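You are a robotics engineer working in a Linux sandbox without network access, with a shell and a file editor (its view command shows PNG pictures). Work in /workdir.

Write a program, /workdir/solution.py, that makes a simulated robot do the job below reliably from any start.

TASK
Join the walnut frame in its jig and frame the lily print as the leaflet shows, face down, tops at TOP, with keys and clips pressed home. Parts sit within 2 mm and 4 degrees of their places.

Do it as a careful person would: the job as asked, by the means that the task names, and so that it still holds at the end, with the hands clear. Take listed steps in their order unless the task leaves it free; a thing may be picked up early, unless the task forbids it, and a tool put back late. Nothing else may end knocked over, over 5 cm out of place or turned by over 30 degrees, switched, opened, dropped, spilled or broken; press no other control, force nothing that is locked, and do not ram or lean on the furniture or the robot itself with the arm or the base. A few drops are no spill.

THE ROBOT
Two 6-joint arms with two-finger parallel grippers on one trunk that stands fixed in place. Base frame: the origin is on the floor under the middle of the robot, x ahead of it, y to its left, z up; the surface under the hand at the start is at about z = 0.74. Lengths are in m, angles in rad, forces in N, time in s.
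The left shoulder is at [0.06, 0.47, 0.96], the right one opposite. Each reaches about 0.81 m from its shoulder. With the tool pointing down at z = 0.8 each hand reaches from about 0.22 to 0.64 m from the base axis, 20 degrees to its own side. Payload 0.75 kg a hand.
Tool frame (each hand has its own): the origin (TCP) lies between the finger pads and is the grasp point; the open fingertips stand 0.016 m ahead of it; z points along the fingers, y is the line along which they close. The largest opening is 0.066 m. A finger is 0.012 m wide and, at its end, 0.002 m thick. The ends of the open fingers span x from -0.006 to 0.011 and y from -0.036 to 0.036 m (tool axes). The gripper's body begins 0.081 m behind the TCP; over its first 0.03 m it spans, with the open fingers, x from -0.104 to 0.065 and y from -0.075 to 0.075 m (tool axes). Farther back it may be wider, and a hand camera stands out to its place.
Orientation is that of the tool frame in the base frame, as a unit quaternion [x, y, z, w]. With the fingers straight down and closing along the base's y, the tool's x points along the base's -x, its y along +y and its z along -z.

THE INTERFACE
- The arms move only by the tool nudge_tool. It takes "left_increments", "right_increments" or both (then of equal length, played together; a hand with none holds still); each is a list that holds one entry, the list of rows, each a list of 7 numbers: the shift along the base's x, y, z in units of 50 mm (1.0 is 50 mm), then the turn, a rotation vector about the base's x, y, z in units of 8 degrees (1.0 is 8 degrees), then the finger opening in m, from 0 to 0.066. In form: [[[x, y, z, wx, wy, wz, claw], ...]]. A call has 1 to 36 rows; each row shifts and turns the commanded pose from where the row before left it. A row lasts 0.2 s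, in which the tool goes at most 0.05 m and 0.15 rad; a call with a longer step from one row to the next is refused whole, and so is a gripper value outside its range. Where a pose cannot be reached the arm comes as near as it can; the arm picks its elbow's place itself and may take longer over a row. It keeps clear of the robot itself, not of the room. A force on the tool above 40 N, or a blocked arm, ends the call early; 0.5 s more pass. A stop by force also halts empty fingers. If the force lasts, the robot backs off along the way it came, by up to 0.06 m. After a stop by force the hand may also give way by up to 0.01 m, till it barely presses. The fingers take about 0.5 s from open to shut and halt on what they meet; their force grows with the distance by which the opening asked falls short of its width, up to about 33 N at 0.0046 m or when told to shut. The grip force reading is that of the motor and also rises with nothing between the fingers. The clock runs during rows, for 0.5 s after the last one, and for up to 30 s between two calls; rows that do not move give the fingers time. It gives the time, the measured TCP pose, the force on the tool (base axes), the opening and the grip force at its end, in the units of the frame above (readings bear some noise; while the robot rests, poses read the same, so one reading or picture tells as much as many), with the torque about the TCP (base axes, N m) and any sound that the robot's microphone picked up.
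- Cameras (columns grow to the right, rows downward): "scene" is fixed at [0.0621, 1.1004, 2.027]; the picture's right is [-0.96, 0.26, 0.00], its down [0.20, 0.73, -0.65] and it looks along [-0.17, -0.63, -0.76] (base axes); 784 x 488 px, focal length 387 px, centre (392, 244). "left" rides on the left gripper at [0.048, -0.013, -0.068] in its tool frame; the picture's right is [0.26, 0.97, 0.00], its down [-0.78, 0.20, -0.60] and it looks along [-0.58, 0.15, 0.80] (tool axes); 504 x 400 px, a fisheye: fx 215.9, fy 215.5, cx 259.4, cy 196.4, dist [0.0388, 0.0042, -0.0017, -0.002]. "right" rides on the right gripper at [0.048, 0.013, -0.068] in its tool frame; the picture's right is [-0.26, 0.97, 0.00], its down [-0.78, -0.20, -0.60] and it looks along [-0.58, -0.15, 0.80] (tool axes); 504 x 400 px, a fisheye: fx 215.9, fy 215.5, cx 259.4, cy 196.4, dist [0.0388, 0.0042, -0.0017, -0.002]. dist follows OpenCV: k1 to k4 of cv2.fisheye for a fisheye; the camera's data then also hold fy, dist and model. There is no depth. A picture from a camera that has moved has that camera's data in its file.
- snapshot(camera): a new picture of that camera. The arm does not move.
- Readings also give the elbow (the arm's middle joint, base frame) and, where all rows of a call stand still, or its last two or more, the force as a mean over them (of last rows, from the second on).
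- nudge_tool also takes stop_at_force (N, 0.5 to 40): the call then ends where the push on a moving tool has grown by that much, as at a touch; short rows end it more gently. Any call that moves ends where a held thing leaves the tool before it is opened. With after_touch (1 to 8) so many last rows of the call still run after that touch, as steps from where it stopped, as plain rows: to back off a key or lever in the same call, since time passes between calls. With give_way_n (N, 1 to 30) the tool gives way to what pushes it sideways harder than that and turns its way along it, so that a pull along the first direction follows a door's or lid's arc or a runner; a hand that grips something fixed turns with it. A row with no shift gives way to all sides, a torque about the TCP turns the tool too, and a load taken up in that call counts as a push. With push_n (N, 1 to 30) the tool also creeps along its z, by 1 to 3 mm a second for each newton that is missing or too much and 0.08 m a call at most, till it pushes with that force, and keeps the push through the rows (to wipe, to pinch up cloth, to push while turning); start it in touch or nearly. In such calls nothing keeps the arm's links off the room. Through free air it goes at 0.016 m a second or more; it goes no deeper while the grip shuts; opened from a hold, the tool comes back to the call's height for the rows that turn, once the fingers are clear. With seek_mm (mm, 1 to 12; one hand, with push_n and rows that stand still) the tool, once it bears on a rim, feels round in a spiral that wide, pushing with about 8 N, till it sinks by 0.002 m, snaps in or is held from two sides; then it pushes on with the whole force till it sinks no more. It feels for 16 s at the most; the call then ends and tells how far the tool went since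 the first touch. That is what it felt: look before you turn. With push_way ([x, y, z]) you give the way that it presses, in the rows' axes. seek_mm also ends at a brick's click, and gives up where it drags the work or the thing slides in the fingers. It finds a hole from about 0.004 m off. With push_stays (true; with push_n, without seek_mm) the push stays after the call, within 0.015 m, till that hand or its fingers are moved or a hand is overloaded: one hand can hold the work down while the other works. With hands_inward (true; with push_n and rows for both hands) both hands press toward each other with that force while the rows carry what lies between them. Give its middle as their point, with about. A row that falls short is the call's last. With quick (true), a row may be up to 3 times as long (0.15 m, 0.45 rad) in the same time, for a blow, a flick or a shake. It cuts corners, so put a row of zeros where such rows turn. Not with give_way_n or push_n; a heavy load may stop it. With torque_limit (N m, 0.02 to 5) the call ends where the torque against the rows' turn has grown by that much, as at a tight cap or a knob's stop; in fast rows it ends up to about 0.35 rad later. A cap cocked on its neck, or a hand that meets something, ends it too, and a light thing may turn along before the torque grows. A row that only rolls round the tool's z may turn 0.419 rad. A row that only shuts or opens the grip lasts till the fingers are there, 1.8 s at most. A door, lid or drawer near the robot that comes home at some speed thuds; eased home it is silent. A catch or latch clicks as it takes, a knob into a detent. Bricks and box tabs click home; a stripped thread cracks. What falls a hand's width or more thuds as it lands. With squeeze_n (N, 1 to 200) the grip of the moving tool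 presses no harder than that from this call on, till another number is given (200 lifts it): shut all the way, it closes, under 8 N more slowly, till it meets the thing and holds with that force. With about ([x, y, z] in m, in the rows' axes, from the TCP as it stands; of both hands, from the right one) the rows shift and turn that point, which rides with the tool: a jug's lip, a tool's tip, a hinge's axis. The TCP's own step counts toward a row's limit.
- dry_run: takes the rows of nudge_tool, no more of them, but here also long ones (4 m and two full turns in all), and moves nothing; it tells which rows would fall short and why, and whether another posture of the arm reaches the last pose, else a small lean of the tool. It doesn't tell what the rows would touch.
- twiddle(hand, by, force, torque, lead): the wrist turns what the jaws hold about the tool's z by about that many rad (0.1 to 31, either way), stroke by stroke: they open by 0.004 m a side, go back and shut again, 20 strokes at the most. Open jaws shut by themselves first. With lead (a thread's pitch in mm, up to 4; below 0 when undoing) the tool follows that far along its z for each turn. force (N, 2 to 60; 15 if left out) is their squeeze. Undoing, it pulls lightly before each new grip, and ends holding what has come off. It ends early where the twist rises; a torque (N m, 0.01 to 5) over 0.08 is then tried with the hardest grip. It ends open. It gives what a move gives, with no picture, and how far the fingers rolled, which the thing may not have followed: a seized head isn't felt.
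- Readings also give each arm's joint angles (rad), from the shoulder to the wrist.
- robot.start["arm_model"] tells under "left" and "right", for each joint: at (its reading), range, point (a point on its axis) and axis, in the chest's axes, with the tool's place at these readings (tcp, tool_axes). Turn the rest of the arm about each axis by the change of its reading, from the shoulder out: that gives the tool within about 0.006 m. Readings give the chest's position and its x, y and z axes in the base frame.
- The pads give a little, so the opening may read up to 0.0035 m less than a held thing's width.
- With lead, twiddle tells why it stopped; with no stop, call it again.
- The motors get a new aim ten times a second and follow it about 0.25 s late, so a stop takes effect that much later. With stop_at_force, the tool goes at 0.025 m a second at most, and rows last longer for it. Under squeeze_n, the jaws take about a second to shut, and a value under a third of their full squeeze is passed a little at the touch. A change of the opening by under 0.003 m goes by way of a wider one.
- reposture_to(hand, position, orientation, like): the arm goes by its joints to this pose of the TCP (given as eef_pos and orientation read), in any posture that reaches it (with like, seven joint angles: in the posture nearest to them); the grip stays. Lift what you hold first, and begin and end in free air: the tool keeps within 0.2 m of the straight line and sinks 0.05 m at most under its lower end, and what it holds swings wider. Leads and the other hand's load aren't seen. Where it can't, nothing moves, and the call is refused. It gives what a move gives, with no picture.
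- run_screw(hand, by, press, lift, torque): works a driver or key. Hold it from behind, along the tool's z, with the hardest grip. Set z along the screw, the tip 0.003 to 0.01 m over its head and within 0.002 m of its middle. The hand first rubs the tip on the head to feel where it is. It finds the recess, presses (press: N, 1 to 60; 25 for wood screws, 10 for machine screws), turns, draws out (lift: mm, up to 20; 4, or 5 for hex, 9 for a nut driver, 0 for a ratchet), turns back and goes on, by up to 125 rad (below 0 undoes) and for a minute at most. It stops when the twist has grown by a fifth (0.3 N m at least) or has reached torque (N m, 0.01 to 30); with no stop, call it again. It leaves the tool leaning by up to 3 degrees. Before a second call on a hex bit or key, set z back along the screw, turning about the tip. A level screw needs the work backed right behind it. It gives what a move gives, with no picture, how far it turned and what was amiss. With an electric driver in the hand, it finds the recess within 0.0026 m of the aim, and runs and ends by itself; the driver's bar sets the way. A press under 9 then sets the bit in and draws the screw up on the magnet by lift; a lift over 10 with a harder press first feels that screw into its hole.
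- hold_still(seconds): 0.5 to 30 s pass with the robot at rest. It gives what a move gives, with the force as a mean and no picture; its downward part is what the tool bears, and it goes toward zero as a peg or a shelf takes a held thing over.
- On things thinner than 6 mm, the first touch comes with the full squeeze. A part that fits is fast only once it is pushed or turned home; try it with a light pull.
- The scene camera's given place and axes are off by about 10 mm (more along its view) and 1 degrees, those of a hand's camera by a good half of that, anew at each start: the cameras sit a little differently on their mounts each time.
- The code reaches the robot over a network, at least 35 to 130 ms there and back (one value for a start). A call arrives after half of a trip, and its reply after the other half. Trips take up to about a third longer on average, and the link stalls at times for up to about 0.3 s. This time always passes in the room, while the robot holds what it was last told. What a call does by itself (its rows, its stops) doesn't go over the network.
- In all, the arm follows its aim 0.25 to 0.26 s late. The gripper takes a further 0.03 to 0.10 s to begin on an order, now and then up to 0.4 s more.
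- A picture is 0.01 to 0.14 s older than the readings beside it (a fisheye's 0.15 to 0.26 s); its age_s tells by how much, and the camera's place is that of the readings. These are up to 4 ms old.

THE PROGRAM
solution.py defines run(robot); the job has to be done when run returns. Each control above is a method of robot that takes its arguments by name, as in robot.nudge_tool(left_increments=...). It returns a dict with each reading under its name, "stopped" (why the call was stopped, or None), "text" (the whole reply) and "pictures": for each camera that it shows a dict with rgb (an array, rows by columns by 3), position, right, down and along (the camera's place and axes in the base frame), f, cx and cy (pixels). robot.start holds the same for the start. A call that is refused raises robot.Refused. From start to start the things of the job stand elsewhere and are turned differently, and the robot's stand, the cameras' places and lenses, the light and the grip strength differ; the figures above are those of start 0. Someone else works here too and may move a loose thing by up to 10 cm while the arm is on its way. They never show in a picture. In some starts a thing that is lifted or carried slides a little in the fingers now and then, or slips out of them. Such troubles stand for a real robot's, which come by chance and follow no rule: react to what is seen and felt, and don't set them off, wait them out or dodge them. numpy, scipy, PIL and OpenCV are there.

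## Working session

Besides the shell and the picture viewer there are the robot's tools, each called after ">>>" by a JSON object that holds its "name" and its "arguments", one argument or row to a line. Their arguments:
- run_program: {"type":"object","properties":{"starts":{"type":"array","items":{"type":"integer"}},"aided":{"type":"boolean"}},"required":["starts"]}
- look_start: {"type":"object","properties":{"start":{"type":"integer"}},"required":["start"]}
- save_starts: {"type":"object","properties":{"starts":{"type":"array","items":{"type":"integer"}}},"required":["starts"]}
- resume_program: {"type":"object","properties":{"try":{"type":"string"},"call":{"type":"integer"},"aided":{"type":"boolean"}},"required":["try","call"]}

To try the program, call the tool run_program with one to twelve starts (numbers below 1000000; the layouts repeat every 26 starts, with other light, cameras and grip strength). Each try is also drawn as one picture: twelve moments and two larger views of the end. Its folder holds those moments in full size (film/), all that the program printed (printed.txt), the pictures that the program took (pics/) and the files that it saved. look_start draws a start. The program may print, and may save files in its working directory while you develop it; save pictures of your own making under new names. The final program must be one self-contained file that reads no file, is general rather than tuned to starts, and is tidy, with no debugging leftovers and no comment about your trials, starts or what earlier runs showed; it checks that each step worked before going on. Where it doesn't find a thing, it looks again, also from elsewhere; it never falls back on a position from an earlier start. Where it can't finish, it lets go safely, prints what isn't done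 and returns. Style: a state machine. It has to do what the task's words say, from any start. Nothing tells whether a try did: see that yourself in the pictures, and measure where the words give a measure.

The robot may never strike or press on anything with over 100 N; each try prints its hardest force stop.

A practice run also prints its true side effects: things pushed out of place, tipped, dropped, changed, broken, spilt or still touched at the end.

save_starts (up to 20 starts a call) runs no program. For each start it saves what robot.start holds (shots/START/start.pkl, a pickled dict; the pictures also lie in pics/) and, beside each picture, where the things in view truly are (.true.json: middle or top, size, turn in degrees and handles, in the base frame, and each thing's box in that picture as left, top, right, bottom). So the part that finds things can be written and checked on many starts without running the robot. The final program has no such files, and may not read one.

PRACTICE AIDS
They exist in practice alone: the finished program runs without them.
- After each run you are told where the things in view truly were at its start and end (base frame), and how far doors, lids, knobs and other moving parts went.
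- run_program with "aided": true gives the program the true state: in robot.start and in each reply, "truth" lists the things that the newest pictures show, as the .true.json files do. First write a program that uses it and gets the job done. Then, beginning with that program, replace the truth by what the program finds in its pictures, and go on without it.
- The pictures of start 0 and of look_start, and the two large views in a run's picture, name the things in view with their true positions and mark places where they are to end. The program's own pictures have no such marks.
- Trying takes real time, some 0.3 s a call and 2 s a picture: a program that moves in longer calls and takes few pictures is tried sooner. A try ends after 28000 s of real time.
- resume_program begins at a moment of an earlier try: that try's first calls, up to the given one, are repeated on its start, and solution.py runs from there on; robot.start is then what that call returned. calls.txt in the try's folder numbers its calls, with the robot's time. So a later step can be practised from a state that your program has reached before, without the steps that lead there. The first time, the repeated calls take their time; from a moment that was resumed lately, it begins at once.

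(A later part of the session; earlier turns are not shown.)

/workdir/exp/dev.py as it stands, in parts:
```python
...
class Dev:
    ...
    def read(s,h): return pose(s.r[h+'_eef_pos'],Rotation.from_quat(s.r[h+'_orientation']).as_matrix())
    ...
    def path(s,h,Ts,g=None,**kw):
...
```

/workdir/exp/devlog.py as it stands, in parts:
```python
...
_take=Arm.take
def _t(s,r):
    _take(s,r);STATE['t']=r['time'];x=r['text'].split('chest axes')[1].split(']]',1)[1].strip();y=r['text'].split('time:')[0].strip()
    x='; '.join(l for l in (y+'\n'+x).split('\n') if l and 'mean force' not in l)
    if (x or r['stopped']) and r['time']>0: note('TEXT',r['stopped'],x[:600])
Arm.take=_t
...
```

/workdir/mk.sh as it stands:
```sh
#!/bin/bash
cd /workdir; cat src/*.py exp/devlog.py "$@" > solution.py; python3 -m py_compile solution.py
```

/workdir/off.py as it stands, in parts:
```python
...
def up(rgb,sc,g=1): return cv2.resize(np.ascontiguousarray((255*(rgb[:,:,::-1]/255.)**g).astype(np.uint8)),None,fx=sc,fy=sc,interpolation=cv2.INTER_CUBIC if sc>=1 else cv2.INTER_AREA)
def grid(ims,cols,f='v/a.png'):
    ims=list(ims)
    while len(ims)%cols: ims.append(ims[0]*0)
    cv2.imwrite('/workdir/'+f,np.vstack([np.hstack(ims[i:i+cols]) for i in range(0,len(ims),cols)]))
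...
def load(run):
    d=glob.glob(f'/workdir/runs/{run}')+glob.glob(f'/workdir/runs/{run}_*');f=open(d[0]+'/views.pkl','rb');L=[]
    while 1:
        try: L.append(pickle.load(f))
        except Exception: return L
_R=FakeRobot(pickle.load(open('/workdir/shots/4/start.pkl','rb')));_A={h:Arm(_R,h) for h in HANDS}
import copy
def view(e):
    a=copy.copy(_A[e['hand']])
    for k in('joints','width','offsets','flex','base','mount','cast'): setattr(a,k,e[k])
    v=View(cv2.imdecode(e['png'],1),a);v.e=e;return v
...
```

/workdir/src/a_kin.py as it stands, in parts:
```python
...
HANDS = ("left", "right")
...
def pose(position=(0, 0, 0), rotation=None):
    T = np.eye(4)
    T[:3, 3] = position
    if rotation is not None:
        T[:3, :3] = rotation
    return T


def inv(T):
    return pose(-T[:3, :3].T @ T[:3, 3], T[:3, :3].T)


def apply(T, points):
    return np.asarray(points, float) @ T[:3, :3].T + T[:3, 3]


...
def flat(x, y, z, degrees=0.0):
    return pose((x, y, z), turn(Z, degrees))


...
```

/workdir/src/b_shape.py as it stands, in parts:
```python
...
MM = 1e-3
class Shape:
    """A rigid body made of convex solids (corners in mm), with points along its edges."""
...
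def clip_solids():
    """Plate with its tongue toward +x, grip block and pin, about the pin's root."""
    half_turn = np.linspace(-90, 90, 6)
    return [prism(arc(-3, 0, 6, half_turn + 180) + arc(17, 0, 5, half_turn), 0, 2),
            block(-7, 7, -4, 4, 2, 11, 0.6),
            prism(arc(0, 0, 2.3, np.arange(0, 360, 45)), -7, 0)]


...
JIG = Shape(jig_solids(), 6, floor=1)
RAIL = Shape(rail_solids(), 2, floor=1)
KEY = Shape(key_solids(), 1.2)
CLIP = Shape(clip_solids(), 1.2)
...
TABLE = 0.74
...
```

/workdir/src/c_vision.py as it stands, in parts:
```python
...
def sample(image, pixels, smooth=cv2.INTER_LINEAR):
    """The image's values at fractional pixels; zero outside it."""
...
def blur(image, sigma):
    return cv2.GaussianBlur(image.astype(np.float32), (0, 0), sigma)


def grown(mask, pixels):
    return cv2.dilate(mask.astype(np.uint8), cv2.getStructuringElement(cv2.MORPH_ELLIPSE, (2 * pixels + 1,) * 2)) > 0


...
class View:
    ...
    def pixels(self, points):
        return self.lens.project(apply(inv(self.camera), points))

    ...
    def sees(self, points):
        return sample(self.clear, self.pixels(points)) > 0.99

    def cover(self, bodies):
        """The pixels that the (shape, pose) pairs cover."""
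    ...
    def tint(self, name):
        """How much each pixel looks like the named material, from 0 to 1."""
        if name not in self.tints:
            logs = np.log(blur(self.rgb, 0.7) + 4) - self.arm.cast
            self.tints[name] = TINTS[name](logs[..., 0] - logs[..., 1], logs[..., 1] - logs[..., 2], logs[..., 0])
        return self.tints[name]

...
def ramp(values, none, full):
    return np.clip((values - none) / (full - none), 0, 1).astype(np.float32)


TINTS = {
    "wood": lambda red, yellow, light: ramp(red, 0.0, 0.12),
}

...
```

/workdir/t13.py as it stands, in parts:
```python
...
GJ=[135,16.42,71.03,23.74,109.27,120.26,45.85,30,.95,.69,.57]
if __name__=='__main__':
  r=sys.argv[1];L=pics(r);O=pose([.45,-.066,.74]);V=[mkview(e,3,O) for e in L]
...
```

```bash
cd /workdir && grep TEXT runs/013_*/log.txt | cut -c1-420; cat > t18.py <<'E'
from off import *
# colour statistics
def runs(): return sorted(glob.glob('runs/01[23]_*'))
def final(run):
    L=load(os.path.basename(run));last={e['hand']:e for e in L};st=pickle.load(open(run+'/start.pkl','rb'));TR={}
    for e in L:
        for k in('offsets','flex','base','mount'): e[k]=last[e['hand']][k]
        for t in e['truth'] or []: TR[t['name'],tuple(np.round(t['centre'],2))]=t
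    TR=list(TR.values());jig=[t for t in TR if 'jig' in t['name']][0];JT=flat(*jig['centre'][:2],TABLE);W={}
    for l in open(run+'/log.txt'):
        w=l.split()
        if w[2] in HANDS and l.count('[')==2: x=l.split('(')[-1].split();W[w[2]]=flat(float(x[0])*MM,float(x[1])*MM,TABLE,float(x[3][1:]))
    L=[e for e in L if e['hand'] in W]
    for e in L: e['base']=JT@inv(W[e['hand']])@e['base']
    return L,TR,JT
if __name__=='__main__':
  ims=[]
  for run in runs():
    L,TR,J=final(run)
    for h in HANDS:
        V=[view(e) for e in L if e['hand']==h and e['tag'] not in('park',)]
        if not V: continue
        S={k:[] for k in('table','jig','board','key','clip','rail')}
        for v in V:
            lg=np.log(blur(v.rgb,.7)+4);ok=v.clear>0;er=lambda m,n=1:~grown(~m,n)&ok
            if v.e['tag'] in('cal','first'):
                S['jig'].append(lg[er(v.cover([(JIG,J)]),3)]);pts=apply(J,[[-.18,y,0] for y in np.linspace(-.1,.1,40)]+[[.18,y,0] for y in np.linspace(-.1,.1,40)]);S['table'].append(sample(lg,v.pixels(pts))[v.sees(pts)])
            for t in TR:
                c=np.array(t['centre'])
                if t['tilt']: continue
                if 'rail' in t['name'] and (h=='right' or v.e['tag']=='cal'): S['rail'].append(lg[er(v.cover([(RAIL,flat(*c[:2],c[2]-.012,t['yaw']))]),2)])
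                if h=='left' and isinstance(v.e['tag'],dict) and v.e['tag']['centre']==t['centre']:
                    if 'key' in t['name']: S['key'].append(lg[er(v.cover([(KEY,flat(*c,t['yaw']+45))]),3)])
                    if 'clip' in t['name']:
                        m=v.cover([(Shape(clip_solids()[:2],2),flat(*c,t['yaw']+90)@pose(-CLIP.middle))]);S['clip'].append(lg[er(m,3)]);S['board'].append(lg[grown(m,25)&~grown(m,6)&ok])
        o=run[-2:]+h[0];S={k:np.vstack(x) for k,x in S.items() if x};ref=np.median(S['jig'],0)
        im=np.full((250,250,3),255,np.uint8)
        for (k,x),col in zip(S.items(),[0]*9):
            if k in('table','jig'): o+=' %s %s %d'%(k,np.median(-np.diff(x),0),np.exp(np.median(x[:,0])))
            c=-np.diff(x-ref);col=dict(table=(0,160,0),jig=(180,180,180),board=(255,180,120),key=(0,0,255),clip=(0,200,220),rail=(30,50,110))[k]
            for p in c[np.random.permutation(len(c))[:900]]: cv2.circle(im,(int(70+p[0]*100),int(180-p[1]*100)),0,col)
        cv2.putText(im,o[:3],(3,13),0,.45,(0,0,0));im[180]=200;im[:,70]=200;im[0]=0;im[:,0]=0
        print(o)
        if h=='left' or len(ims)<3: ims.append(im)
  grid(ims,6)
E
python3 t18.py
```

```text
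t1l table [-0.01  0.16] 169 jig [0.25 0.4 ] 219
t1r table [0.05 0.2 ] 163 jig [0.32 0.45] 215
t3l table [-0.07  0.13] 156 jig [0.2  0.36] 199
t3r table [-0.06  0.13] 151 jig [0.18 0.35] 190
11l table [-0.09  0.16] 106 jig [0.19 0.39] 137
11r table [-0.09  0.14] 145 jig [0.17 0.36] 184
13l table [-0.05  0.17] 117 jig [0.24 0.41] 150
13r table [-0.04  0.18] 129 jig [0.24 0.41] 173
18l table [-0.02  0.17] 186 jig [0.21 0.39] 225
t2l table [-0.03  0.16] 160 jig [0.22 0.39] 200
t2r table [-0.01  0.2 ] 136 jig [0.25 0.43] 176
24l table [-0.02  0.16] 190 jig [0.18 0.37] 231
24r table [-0.02  0.2 ] 161 jig [0.24 0.44] 199
t6l table [-0.02  0.18] 145 jig [0.24 0.42] 186
t6r table [-0.01  0.2 ] 164 jig [0.25 0.43] 211
t8l table [-0.01  0.13] 182 jig [0.17 0.34] 211
t8r table [-0.01  0.14] 188 jig [0.18 0.34] 218
t9l table [-0.15  0.06] 152 jig [0.06 0.25] 192
t9r table [-0.08  0.1 ] 163 jig [0.14 0.3 ] 211
```

View /workdir/v/a.png

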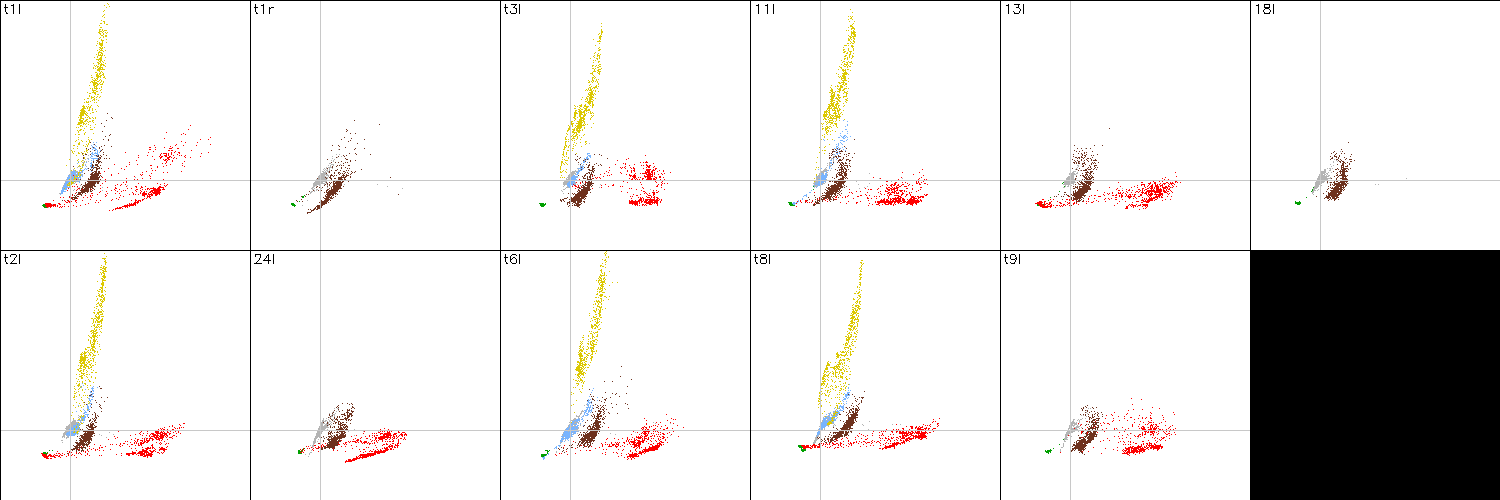

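```bash
cd /workdir && tail -3 runs/013_start18/calls.txt | cut -c1-500; tail -2 runs/013_start18/log.txt | cut -c1-200; python3 - <<'E'
import pickle
for r in('003','004','005'):
  import glob
  for f in glob.glob(f'runs/{r}*/log.pkl'):
    for e in pickle.load(open(f,'rb')):
        if e[0]=='move' and ('reach' in e[4]['text'] or 'stopped' in e[4]['text']): print(repr(e[4]['text'][:30]),repr(e[4]['text'][-520:]));break
s=open('src/c_vision.py').read()
s=s.replace('''TINTS = {
    "wood": lambda red, yellow, light: ramp(red, 0.0, 0.12),
}''','''# From log(R / G), log(G / B) and log(R), each taken relative to the jig's pale wood.
TINTS = {
    "wood": lambda red, yellow, light: ramp(red, -0.17, -0.08),
    "walnut": lambda red, yellow, light: (ramp(red - 0.7 * yellow - 0.05 * light, 0.07, 0.15) * ramp(red, -0.12, -0.02)
                                          * ramp(red - yellow, 0.55, 0.4) * ramp(light, -2.2, -1.7)),
    "red": lambda red, yellow, light: ramp(red - 0.8 * yellow, 0.3, 0.48) * ramp(light, -2.2, -1.7),
    "brass": lambda red, yellow, light: (ramp(yellow - 1.3 * red, 0.1, 0.3) * ramp(yellow, 0, 0.15)
                                         * ramp(red, -0.25, -0.15) * ramp(light, -2.0, -1.4)),
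}
BENCH_TINT = np.array([-0.22, 0.02, 0.24], np.float32)''')
open('src/c_vision.py','w').write(s)
s=open('t18.py').read()
s=s.replace("    return L,TR,JT","""    for h in W:
        v=view([e for e in L if e['hand']==h and e['tag']=='cal'][0]);c=np.median(np.log(v.rgb[v.cover([(JIG,JT)])&(v.clear>0)]+4.),0).astype(np.float32)
        for e in L:
            if e['hand']==h: e['cast']=c
    return L,TR,JT""")
open('t18.py','w').write(s)
E
cat >> off.py <<'E'
def tints(v):
    g=v.rgb.mean(2,keepdims=True)*.45*np.ones(3)
    for n,c in(('walnut',(0,120,255)),('red',(255,0,0)),('brass',(255,255,0))):
        t=(v.tint(n)*v.clear)[...,None];g=g*(1-t)+t*np.array(c)
    return g.astype(np.uint8)
E
python3 - <<'E'
from t18 import *
ims=[]
for r in('013_start24','013_start9','013_start11','013_start8'):
    L,TR,J=final('runs/'+r);S=[e for e in L if e['tag']=='survey']
    for e in(S[0],[e for e in S if e['hand']=='right'][0],S[-1]): ims.append(up(tints(view(e)),1)[:230])
grid(ims,3)
E
```

```text
51 101.8 s nudge_tool
52 101.9 s snapshot
53 105.7 s nudge_tool
  36.8 #9 left [0.63, 0.62] 223 (498.7 -64.7 740.4 y0.2 t0.3)
  36.8 #9 left [1. 4. 1. 3. 4. 3. 0. 3.] [-0.6  9.2 -9.2  2.9  7.7  2.8  0.  -0.5  0.6  2.9  0.2  0.  -0.   0.1  4.5  1.1  2.1  0.   0.1  0.3  0.   2.3 -2.   1.5] (500.2 -64.9 740.0 y0.3 t0.0)Traceback (most recent call last):
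  File "<stdin>", line 6, in <module>
KeyError: 0
Traceback (most recent call last):
  File "<stdin>", line 5, in <module>
  File "/workdir/off.py", line 39, in tints
    t=(v.tint(n)*v.clear)[...,None];g=g*(1-t)+t*np.array(c)
       ~~~~~~^^^
  File "/workdir/src/c_vision.py", line 109, in tint
    self.tints[name] = TINTS[name](logs[..., 0] - logs[..., 1], logs[..., 1] - logs[..., 2], logs[..., 0])
                       ~~~~~^^^^^^
KeyError: 'walnut'
```

View /workdir/v/a.png

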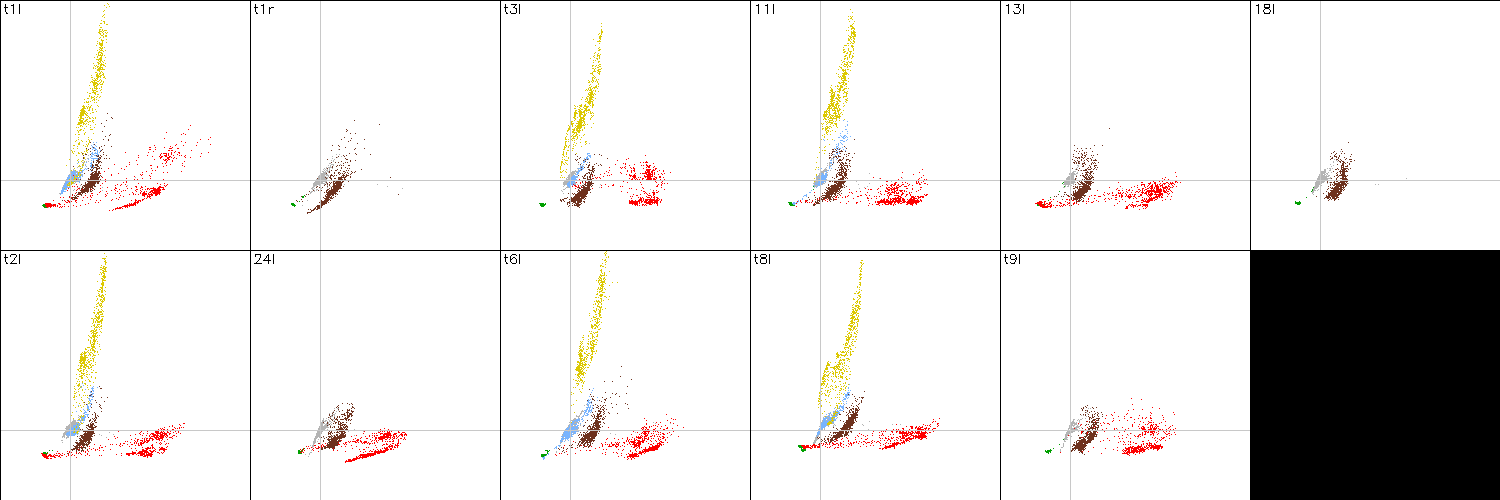

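```bash
cd /workdir && python3 - <<'E'
import pickle,glob
for r in('004','005'):
  for f in glob.glob(f'runs/{r}*/log.pkl'):
    for e in pickle.load(open(f,'rb')):
        if e[0]=='move' and ('reach' in e[4]['text'] or 'stopped' in e[4]['text']): print(repr(e[4]['text'][:30]),repr(e[4]['text'][-420:]));break
s=open('src/c_vision.py').read()
s=s.replace('''TINTS = {
    "wood": lambda red, yellow, light: ramp(red, 0.0, 0.12),
}''','''# From log(R / G), log(G / B) and log(R), each taken relative to the jig's pale wood.
TINTS = {
    "wood": lambda red, yellow, light: ramp(red, -0.17, -0.08),
    "walnut": lambda red, yellow, light: (ramp(red - 0.7 * yellow - 0.05 * light, 0.07, 0.15) * ramp(red, -0.12, -0.02)
                                          * ramp(red - yellow, 0.55, 0.4) * ramp(light, -2.2, -1.7)),
    "red": lambda red, yellow, light: ramp(red - 0.8 * yellow, 0.3, 0.48) * ramp(light, -2.2, -1.7),
    "brass": lambda red, yellow, light: (ramp(yellow - 1.3 * red, 0.1, 0.3) * ramp(yellow, 0, 0.15)
                                         * ramp(red, -0.25, -0.15) * ramp(light, -2.0, -1.4)),
}
BENCH_TINT = np.array([-0.22, 0.02, 0.24], np.float32)''')
open('src/c_vision.py','w').write(s)
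s=open('t18.py').read()
s=s.replace("    return L,TR,JT","""    for h in W:
        v=view([e for e in L if e['hand']==h and e['tag']=='cal'][0]);c=np.median(np.log(v.rgb[v.cover([(JIG,JT)])&(v.clear>0)]+4.),0).astype(np.float32)
        for e in L:
            if e['hand']==h: e['cast']=c
    return L,TR,JT""")
open('t18.py','w').write(s)
s=open('exp/devlog.py').read()
a=s.index("    _take(s,r);");b=s.index("    if (x or")
s=s[:a]+"    _take(s,r);STATE['t']=r['time'];x='; '.join(l for l in r['text'].split('\\n') if l and not l.startswith(('left_','right_','chest','time:')))\n"+s[b:]
open('exp/devlog.py','w').write(s)
E
python3 - <<'E'
from t18 import *
ims=[]
for r in('013_start24','013_start9','013_start11','013_start8'):
    L,TR,J=final('runs/'+r);S=[e for e in L if e['tag']=='survey']
    for e in(S[0],[e for e in S if e['hand']=='right'][0],S[-1]): ims.append(up(tints(view(e)),1)[:230])
grid(ims,3)
E
```

```text
'time: 54.1\nleft_eef_pos: [0.29' "\nright_joint angles: [0.822, 0.733, 0.0, 1.316, -0.014, 1.129, 3.03]\nright_elbow: [0.2276, -0.2906, 1.1416]\nright hand out of reach, approached as far as the arm can: row 5 (row 5: joint 6 at its end (1 is at the shoulder); short by 0.002 m and 0.105 rad)\nright joints allow a turn about the tool's z of: [0.0, -6.109]\nchest position: [0.0001, 0.0, 0.9597]\nchest axes: [[1.0, 0.0, 0.0], [0.0, 1.0, 0.0], [0.0, 0.0, 1.0]]"
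'time: 76.0\nleft_eef_pos: [0.30' "ngles: [0.817, 0.827, 0.0, 1.253, 0.0, 1.068, 0.819]\nright_elbow: [0.2388, -0.2774, 1.1225]\nright joints allow a turn about the tool's z of: [2.094, -3.84]\nchest position: [0.0001, 0.0, 0.9597]\nchest axes: [[1.0, 0.0, 0.0], [0.0, 1.0, 0.0], [0.0, 0.0, 1.0]]\nstopped in row 10 (right hand): the force on the tool changed by as much as was asked; the commanded pose now lies on the row's line, as far along as the tool got"
```

View /workdir/v/a.png

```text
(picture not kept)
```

```bash
cd /workdir && wc -l src/*.py && ls runs && python3 - <<'E'
from t18 import *
L,TR,J=final('runs/013_start18');e=L[-1];print(e['joints'],e['tag'])
E
```

```text
  157 src/a_kin.py
  170 src/b_shape.py
  307 src/c_vision.py
  212 src/d_arm.py
   93 src/e_plan.py
  939 total
003_start0
004_start4
005_start4
006_start0
006_start3
006_start4
007_start3
007_start5
008_start3
009_start3
010_start3
011_start5
012_start1
012_start3
013_start11
013_start13
013_start18
013_start2
013_start24
013_start6
013_start8
013_start9
[ 0.71  0.16  2.61 -2.31  0.24  2.61] {'name': 'dovetail key', 'centre': [0.327, 0.275, 0.746], 'size': [0.021, 0.021, 0.016], 'yaw': -151.0, 'tilt': 90, 'foot_top_z': [0.731, 0.761]}
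```

```bash
cd /workdir && ls && wc -l src/*.py exp/*.py && cat src/a_kin.py src/b_shape.py
```

```text
__pycache__
cal.pkl
cal2.pkl
cal3.pkl
exp
fitfing.py
lay.py
lay2.py
lay3.py
mk.sh
mounts.pkl
off.py
pics
runs
shapefit.py
sheet.py
shots
solution.py
src
start0
t1.py
t10.py
t11.py
t12.py
t13.py
t14.py
t15.py
t16.py
t17.py
t18.py
t2.py
t3.py
t4.py
t5.py
t6.py
t7.py
t8.py
t9.py
tools.py
v
  157 src/a_kin.py
  170 src/b_shape.py
  307 src/c_vision.py
  212 src/d_arm.py
   93 src/e_plan.py
   37 exp/dev.py
   18 exp/devlog.py
   36 exp/e1.py
   33 exp/e2.py
   26 exp/e3.py
   47 exp/e4.py
   19 exp/e5.py
   46 exp/e6.py
   51 exp/e7.py
  137 exp/old_kin.py
   76 exp/old_shape.py
 1465 total
from itertools import product

import cv2
import numpy as np
from scipy.linalg import block_diag
from scipy.spatial import ConvexHull
from scipy.spatial.transform import Rotation

HANDS = ("left", "right")
X, Y, Z = np.eye(3)


# ---------------------------------------------------------------- geometry

def unit(v):
    v = np.asarray(v, float)
    return v / np.maximum(np.linalg.norm(v, axis=-1, keepdims=True), 1e-12)


def norm(v):
    return float(np.linalg.norm(v))


def rot(vector):
    return cv2.Rodrigues(np.asarray(vector, float))[0]


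def rotvec(matrix):
    return Rotation.from_matrix(matrix[:3, :3]).as_rotvec()


def turn(axis, degrees):
    return rot(unit(axis) * np.radians(degrees))


def pose(position=(0, 0, 0), rotation=None):
    T = np.eye(4)
    T[:3, 3] = position
    if rotation is not None:
        T[:3, :3] = rotation
    return T


def inv(T):
    return pose(-T[:3, :3].T @ T[:3, 3], T[:3, :3].T)


def apply(T, points):
    return np.asarray(points, float) @ T[:3, :3].T + T[:3, 3]


def shifted(T, by):
    return pose(T[:3, 3] + np.asarray(by, float), T[:3, :3])


def nudged(T, by):
    """The pose shifted by by[:3] and turned about its own origin by by[3:]."""
    return pose(T[:3, 3] + by[:3], rot(by[3:]) @ T[:3, :3])


def difference(A, B):
    """The nudge that takes B to A."""
    return np.r_[A[:3, 3] - B[:3, 3], rotvec(A[:3, :3] @ B[:3, :3].T)]


def heading(T):
    return np.degrees(np.arctan2(T[1, 0], T[0, 0]))


def flat(x, y, z, degrees=0.0):
    return pose((x, y, z), turn(Z, degrees))


def angle(a, b):
    return float(np.degrees(np.arccos(np.clip(unit(a) @ unit(b), -1, 1))))


def turned_about(T, point, rotation):
    return pose(point + rotation @ (T[:3, 3] - point), rotation @ T[:3, :3])


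def between(A, B, t):
    return pose(A[:3, 3] + t * (B[:3, 3] - A[:3, 3]),
                rot(t * rotvec(B[:3, :3] @ A[:3, :3].T)) @ A[:3, :3])


def gap(A, B):
    """Distance (m) and angle (degrees) between two poses."""
    return norm(A[:3, 3] - B[:3, 3]), np.degrees(norm(rotvec(A[:3, :3] @ B[:3, :3].T)))


def tool_axes(along, closing):
    """Tool orientation with the fingers along one direction, closing along another."""
    z = unit(along)
    y = unit(np.asarray(closing, float) - z * np.dot(z, closing))
    return np.column_stack([np.cross(y, z), y, z])


# -------------------------------------------------------------- kinematics

class Kinematics:
    """Closed-form model of one arm: waist, shoulder, elbow and a spherical wrist."""

    UPPER, FORE, TOOL, KINK = 0.30585, 0.300, 0.1998, 0.19595

    def __init__(self, hand, start):
        model = start["arm_model"][hand]
        self.side = 1.0 if hand == "right" else -1.0
        self.shoulder = np.round(np.array(start["chest position"]) + model["point"][1], 3)
        self.limits = np.delete(np.array(model["range"]), 2, axis=0)

    def frames(self, q):
        """Tool pose, and a point on and the direction of each joint's axis."""
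        s = self.side
        waist = rot(Z * q[0] * s)
        elbow = self.shoulder + waist @ rot(Y * (q[1] + self.KINK)) @ Z * self.UPPER
        fore = waist @ rot(Y * (q[1] + q[2]))
        wrist = elbow + fore[:, 2] * self.FORE
        rolled = fore @ rot(Z * q[3] * s)
        bent = rolled @ rot(Y * q[4])
        tool = pose(wrist + bent[:, 2] * self.TOOL, bent @ rot(Z * q[5] * s))
        points = np.array([self.shoulder, self.shoulder, elbow, wrist, wrist, wrist])
        axes = np.array([Z * s, waist[:, 1], waist[:, 1], fore[:, 2] * s, rolled[:, 1], bent[:, 2] * s])
        return tool, points, axes

    def forward(self, q):
        return self.frames(q)[0]

    def jacobian(self, q):
        tool, points, axes = self.frames(q)
        return np.vstack([np.cross(axes, tool[:3, 3] - points).T, axes.T])

    def loads(self, q):
        """Torque of the links' weight about each joint."""
        tool, points, axes = self.frames(q)
        torques = np.zeros(6)
        for weight, centre, joints in ((7.7, 0.34 * points[1] + 0.66 * points[2], 2),
                                       (7.2, 0.38 * points[2] + 0.62 * points[3], 3),
                                       (7.4, 0.5 * points[3] + 0.5 * tool[:3, 3], 5)):
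            lever = centre - points[:joints]
            torques[:joints] += weight * (axes[:joints, 1] * lever[:, 0] - axes[:joints, 0] * lever[:, 1])
        return torques

    def inverse(self, T):
        """Joint angles for a tool pose, elbow up; None where it is out of reach."""
        d = T[:3, 3] - T[:3, 2] * self.TOOL - self.shoulder
        cosine = (d @ d - self.UPPER ** 2 - self.FORE ** 2) / (2 * self.UPPER * self.FORE)
        if abs(cosine) > 1:
            return None
        bend = np.arccos(cosine)
        azimuth = np.arctan2(d[1], d[0])
        lean = np.arctan2(np.hypot(d[0], d[1]), d[2])
        lean -= np.arctan2(self.FORE * np.sin(bend), self.UPPER + self.FORE * cosine)
        W = (rot(Z * azimuth) @ rot(Y * (lean + bend))).T @ T[:3, :3]
        return np.array([azimuth * self.side, lean - self.KINK, bend + self.KINK,
                         np.arctan2(W[1, 2], W[0, 2]) * self.side, np.arccos(np.clip(W[2, 2], -1, 1)),
                         np.arctan2(W[2, 1], -W[2, 0]) * self.side])


# ------------------------------------------------------------------ shapes

MM = 1e-3


class Shape:
    """A rigid body made of convex solids (corners in mm), with points along its edges."""

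    def __init__(self, solids, step, floor=None):
        self.corners = [np.array(solid, float) * MM for solid in solids]
        self.vertices = np.vstack(self.corners)
        self.low, self.high = self.vertices.min(axis=0), self.vertices.max(axis=0)
        self.middle, self.radius = (self.low + self.high) / 2, norm(self.high - self.low) / 2
        hulls = [ConvexHull(corners) for corners in self.corners]
        self.planes = [np.unique(np.round(hull.equations, 7) + 0.0, axis=0) for hull in hulls]
        self.stack = np.stack([np.resize(p, (max(map(len, self.planes)), 4)) for p in self.planes])
        points, tangents, faces, self.wires = [], [], [], []
        for hull in hulls:
            first = len(points)
            for i, triangle in enumerate(hull.simplices):
                for k, j in enumerate(hull.neighbors[i]):
                    normals = hull.equations[[i, j], :3]
                    if j < i or normals[0] @ normals[1] > 0.9999:
                        continue
                    a, b = hull.points[np.delete(triangle, k)]
                    count = int(round(norm(b - a) / (step * MM)))
                    points += [a + (b - a) * (n + 0.5) / count for n in range(count)]
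                    tangents += [unit(b - a)] * count
                    faces += [normals] * count
            self.wires.append(np.vstack([hull.points] + points[first:]))
        points, tangents, faces = np.array(points), np.array(tangents), np.array(faces)
        across = np.cross(tangents, faces[:, 0])
        filled = np.mean([self.depth(points + 0.1 * MM * (np.cos(t) * faces[:, 0] + np.sin(t) * across)) > 0
                          for t in (np.arange(36) + 0.37) * np.pi / 18], axis=0)
        keep = filled < 0.45
        skin = np.vstack([self.vertices, points[keep]])
        self.skin = skin[np.unique(np.round(skin / (max(step, 2) * MM)), axis=0, return_index=True)[1]]
        if floor is not None:
            # Where a body stands on something, its shadow blurs the edge.
            keep &= points[:, 2] > floor * MM
        self.points, self.tangents, self.faces = points[keep], tangents[keep], faces[keep]
        self.blunt = filled[keep] > 0.34

    def depth(self, points):
        """How deep points lie in the body; outside, about minus their distance."""
        return -(self.stack[..., :3] @ points.T + self.stack[..., 3:]).max(axis=1).min(axis=0)

    def distance(self, points, limit):
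        """About how far the nearest of the points is from the body, up to a limit."""
        near = points[((points > self.low - limit) & (points < self.high + limit)).all(axis=1)]
        return min(limit, -self.depth(near).max()) if len(near) else limit

    def hides(self, eye, points, margin=-0.05 * MM):
        """Which of the points the body (grown by margin) hides from the eye."""
        hidden = np.zeros(len(points), bool)
        for planes in self.planes:
            height = planes[:, :3] @ eye + planes[:, 3] - margin
            slope = planes[:, :3] @ (points - eye).T
            slope[np.abs(slope) < 1e-12] = 1e-12
            t = -height[:, None] / slope
            enter = np.where(slope < 0, t, 0).max(axis=0, initial=0)
            leave = np.where(slope > 0, t, 1).min(axis=0, initial=1)
            hidden |= enter < leave
        return hidden

    def edges_seen(self, eye):
        """Indices of the edge points in view, and which of them lie on an outline."""
        facing = np.einsum("nfk,nk->nf", self.faces, unit(eye - self.points))
        outline = facing.min(axis=1) < 0
        index = np.flatnonzero((facing.max(axis=1) > 0) & (outline | ~self.blunt))
        index = index[~self.hides(eye, self.points[index])]
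        return index, outline[index]


def prism(outline, bottom, top):
    return [(x, y, z) for x, y in outline for z in (bottom, top)]


def block(x0, x1, y0, y1, z0, z1, chamfer=0.0):
    corners = prism([(x0, y0), (x1, y0), (x1, y1), (x0, y1)], z0, z1 - chamfer)
    if chamfer:
        corners += [(x, y, z1) for x in (x0 + chamfer, x1 - chamfer) for y in (y0 + chamfer, y1 - chamfer)]
    return corners


def arc(x, y, radius, degrees):
    return [(x + radius * np.cos(a), y + radius * np.sin(a)) for a in np.radians(degrees)]


def jig_solids():
    """Base, middle platform and the four corner fences; TOP is on the -x side."""
    solids = [block(-135, 135, -135, 135, 0, 16.4, 0.7), block(-71, 71, -71, 71, 16.4, 23.7, 0.6)]
    for quarter in range(4):
        for fence in (block(109.3, 120.3, -120.3, -45.9, 16.4, 30, 1), block(109.3, 120.3, 45.9, 109.3, 16.4, 30, 1)):
            solids.append(np.array(fence) @ turn(Z, 90 * quarter).T)
    return solids


def rail_solids():
    """A rail along x, back up, lip toward +y, with a half dovetail in each mitre."""
    along, inward = np.array([-1, 1]) / 2 ** 0.5, np.array([-1, -1]) / 2 ** 0.5
    waist = [np.array([91.5, -1]) + s * 3.2 * along for s in (-1, 1)]
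    tail = [np.array([91.5, -1]) + s * 6.4 * along + 9.05 * inward for s in (-1, 1)]
    outer, wall, lip = (107.5, -17), (80.25, 10.25), (73.5, 17)
    mirror = np.array([-1, 1])
    solids = [prism([outer, wall, wall * mirror, outer * mirror], 0, 8),
              prism([wall, lip, lip * mirror, wall * mirror], 0, 15.2),
              block(-tail[1][0], tail[1][0], -17, 10.25, 8, 24)]
    for side in (1, mirror):
        for outline in ([(tail[1][0], -17), (tail[0][0], -17), tail[0], tail[1]],
                        [(tail[0][0], -17), outer, waist[0], tail[0]],
                        [tail[1], waist[1], wall, (tail[1][0], 10.25)]):
            solids.append(prism(np.array(outline) * side, 8, 24))
    return solids


def key_solids():
    """A bow tie along x, about its middle."""
    return [prism([(0, 3), (0, -3), (s * 9, 6), (s * 9, -6)], -8, 8) for s in (1, -1)]


def clip_solids():
    """Plate with its tongue toward +x, grip block and pin, about the pin's root."""
    half_turn = np.linspace(-90, 90, 6)
    return [prism(arc(-3, 0, 6, half_turn + 180) + arc(17, 0, 5, half_turn), 0, 2),
            block(-7, 7, -4, 4, 2, 11, 0.6),
            prism(arc(0, 0, 2.3, np.arange(0, 360, 45)), -7, 0)]


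def board_solids():
    """The sheet board with its clip holder."""
    return [block(-155, 155, -110, 110, 0, 11, 0.5), block(-88.3, -45.4, -95, 95, 11, 19.5, 0.5)]


def finger_solids(side):
    """One finger of the shut gripper, in the tool frame."""
    blade = block(-1.3, 8.5, -0.2, 1.8, 16.3, 16.45) + [(-29, 7, -60), (-29, 20, -60), (23.5, 7, -60),
                                                       (20.5, 29, -45), (23.5, 29, -60)]
    root = [(-29, 7, -55), (23, 6, -38), (23, 27, -38), (33, 6, -48), (33, 32, -48), (33, 6, -66), (33, 33, -66),
            (-29, 6, -90), (-29, 33, -90)]
    return [np.array(solid) * (1, side, 1) for solid in (blade, root)]


JIG = Shape(jig_solids(), 6, floor=1)
RAIL = Shape(rail_solids(), 2, floor=1)
KEY = Shape(key_solids(), 1.2)
CLIP = Shape(clip_solids(), 1.2)
BOARD = Shape(board_solids(), 6, floor=1)
FINGERS = {side: Shape(finger_solids(side), 4) for side in (1, -1)}
PALM = Shape([block(-22, 22, -77, 77, -120, -80), block(-106, -22, -27, 27, -145, -96),
              block(22, 67, -32, 32, -105, -68), block(-35, 35, -35, 35, -235, -120)], 10)
TIP = np.array([3.6, 0, 16.45]) * MM
WIDE_OPEN = 0.066
TABLE = 0.74


class Body:
    """A thing on the bench, or in a hand if its pose is given in the tool frame."""

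    def __init__(self, shape, at):
        self.shape, self.pose = shape, at

    def __iter__(self):
        return iter((self.shape, self.pose))

    @property
    def middle(self):
        return apply(self.pose, self.shape.middle)
```

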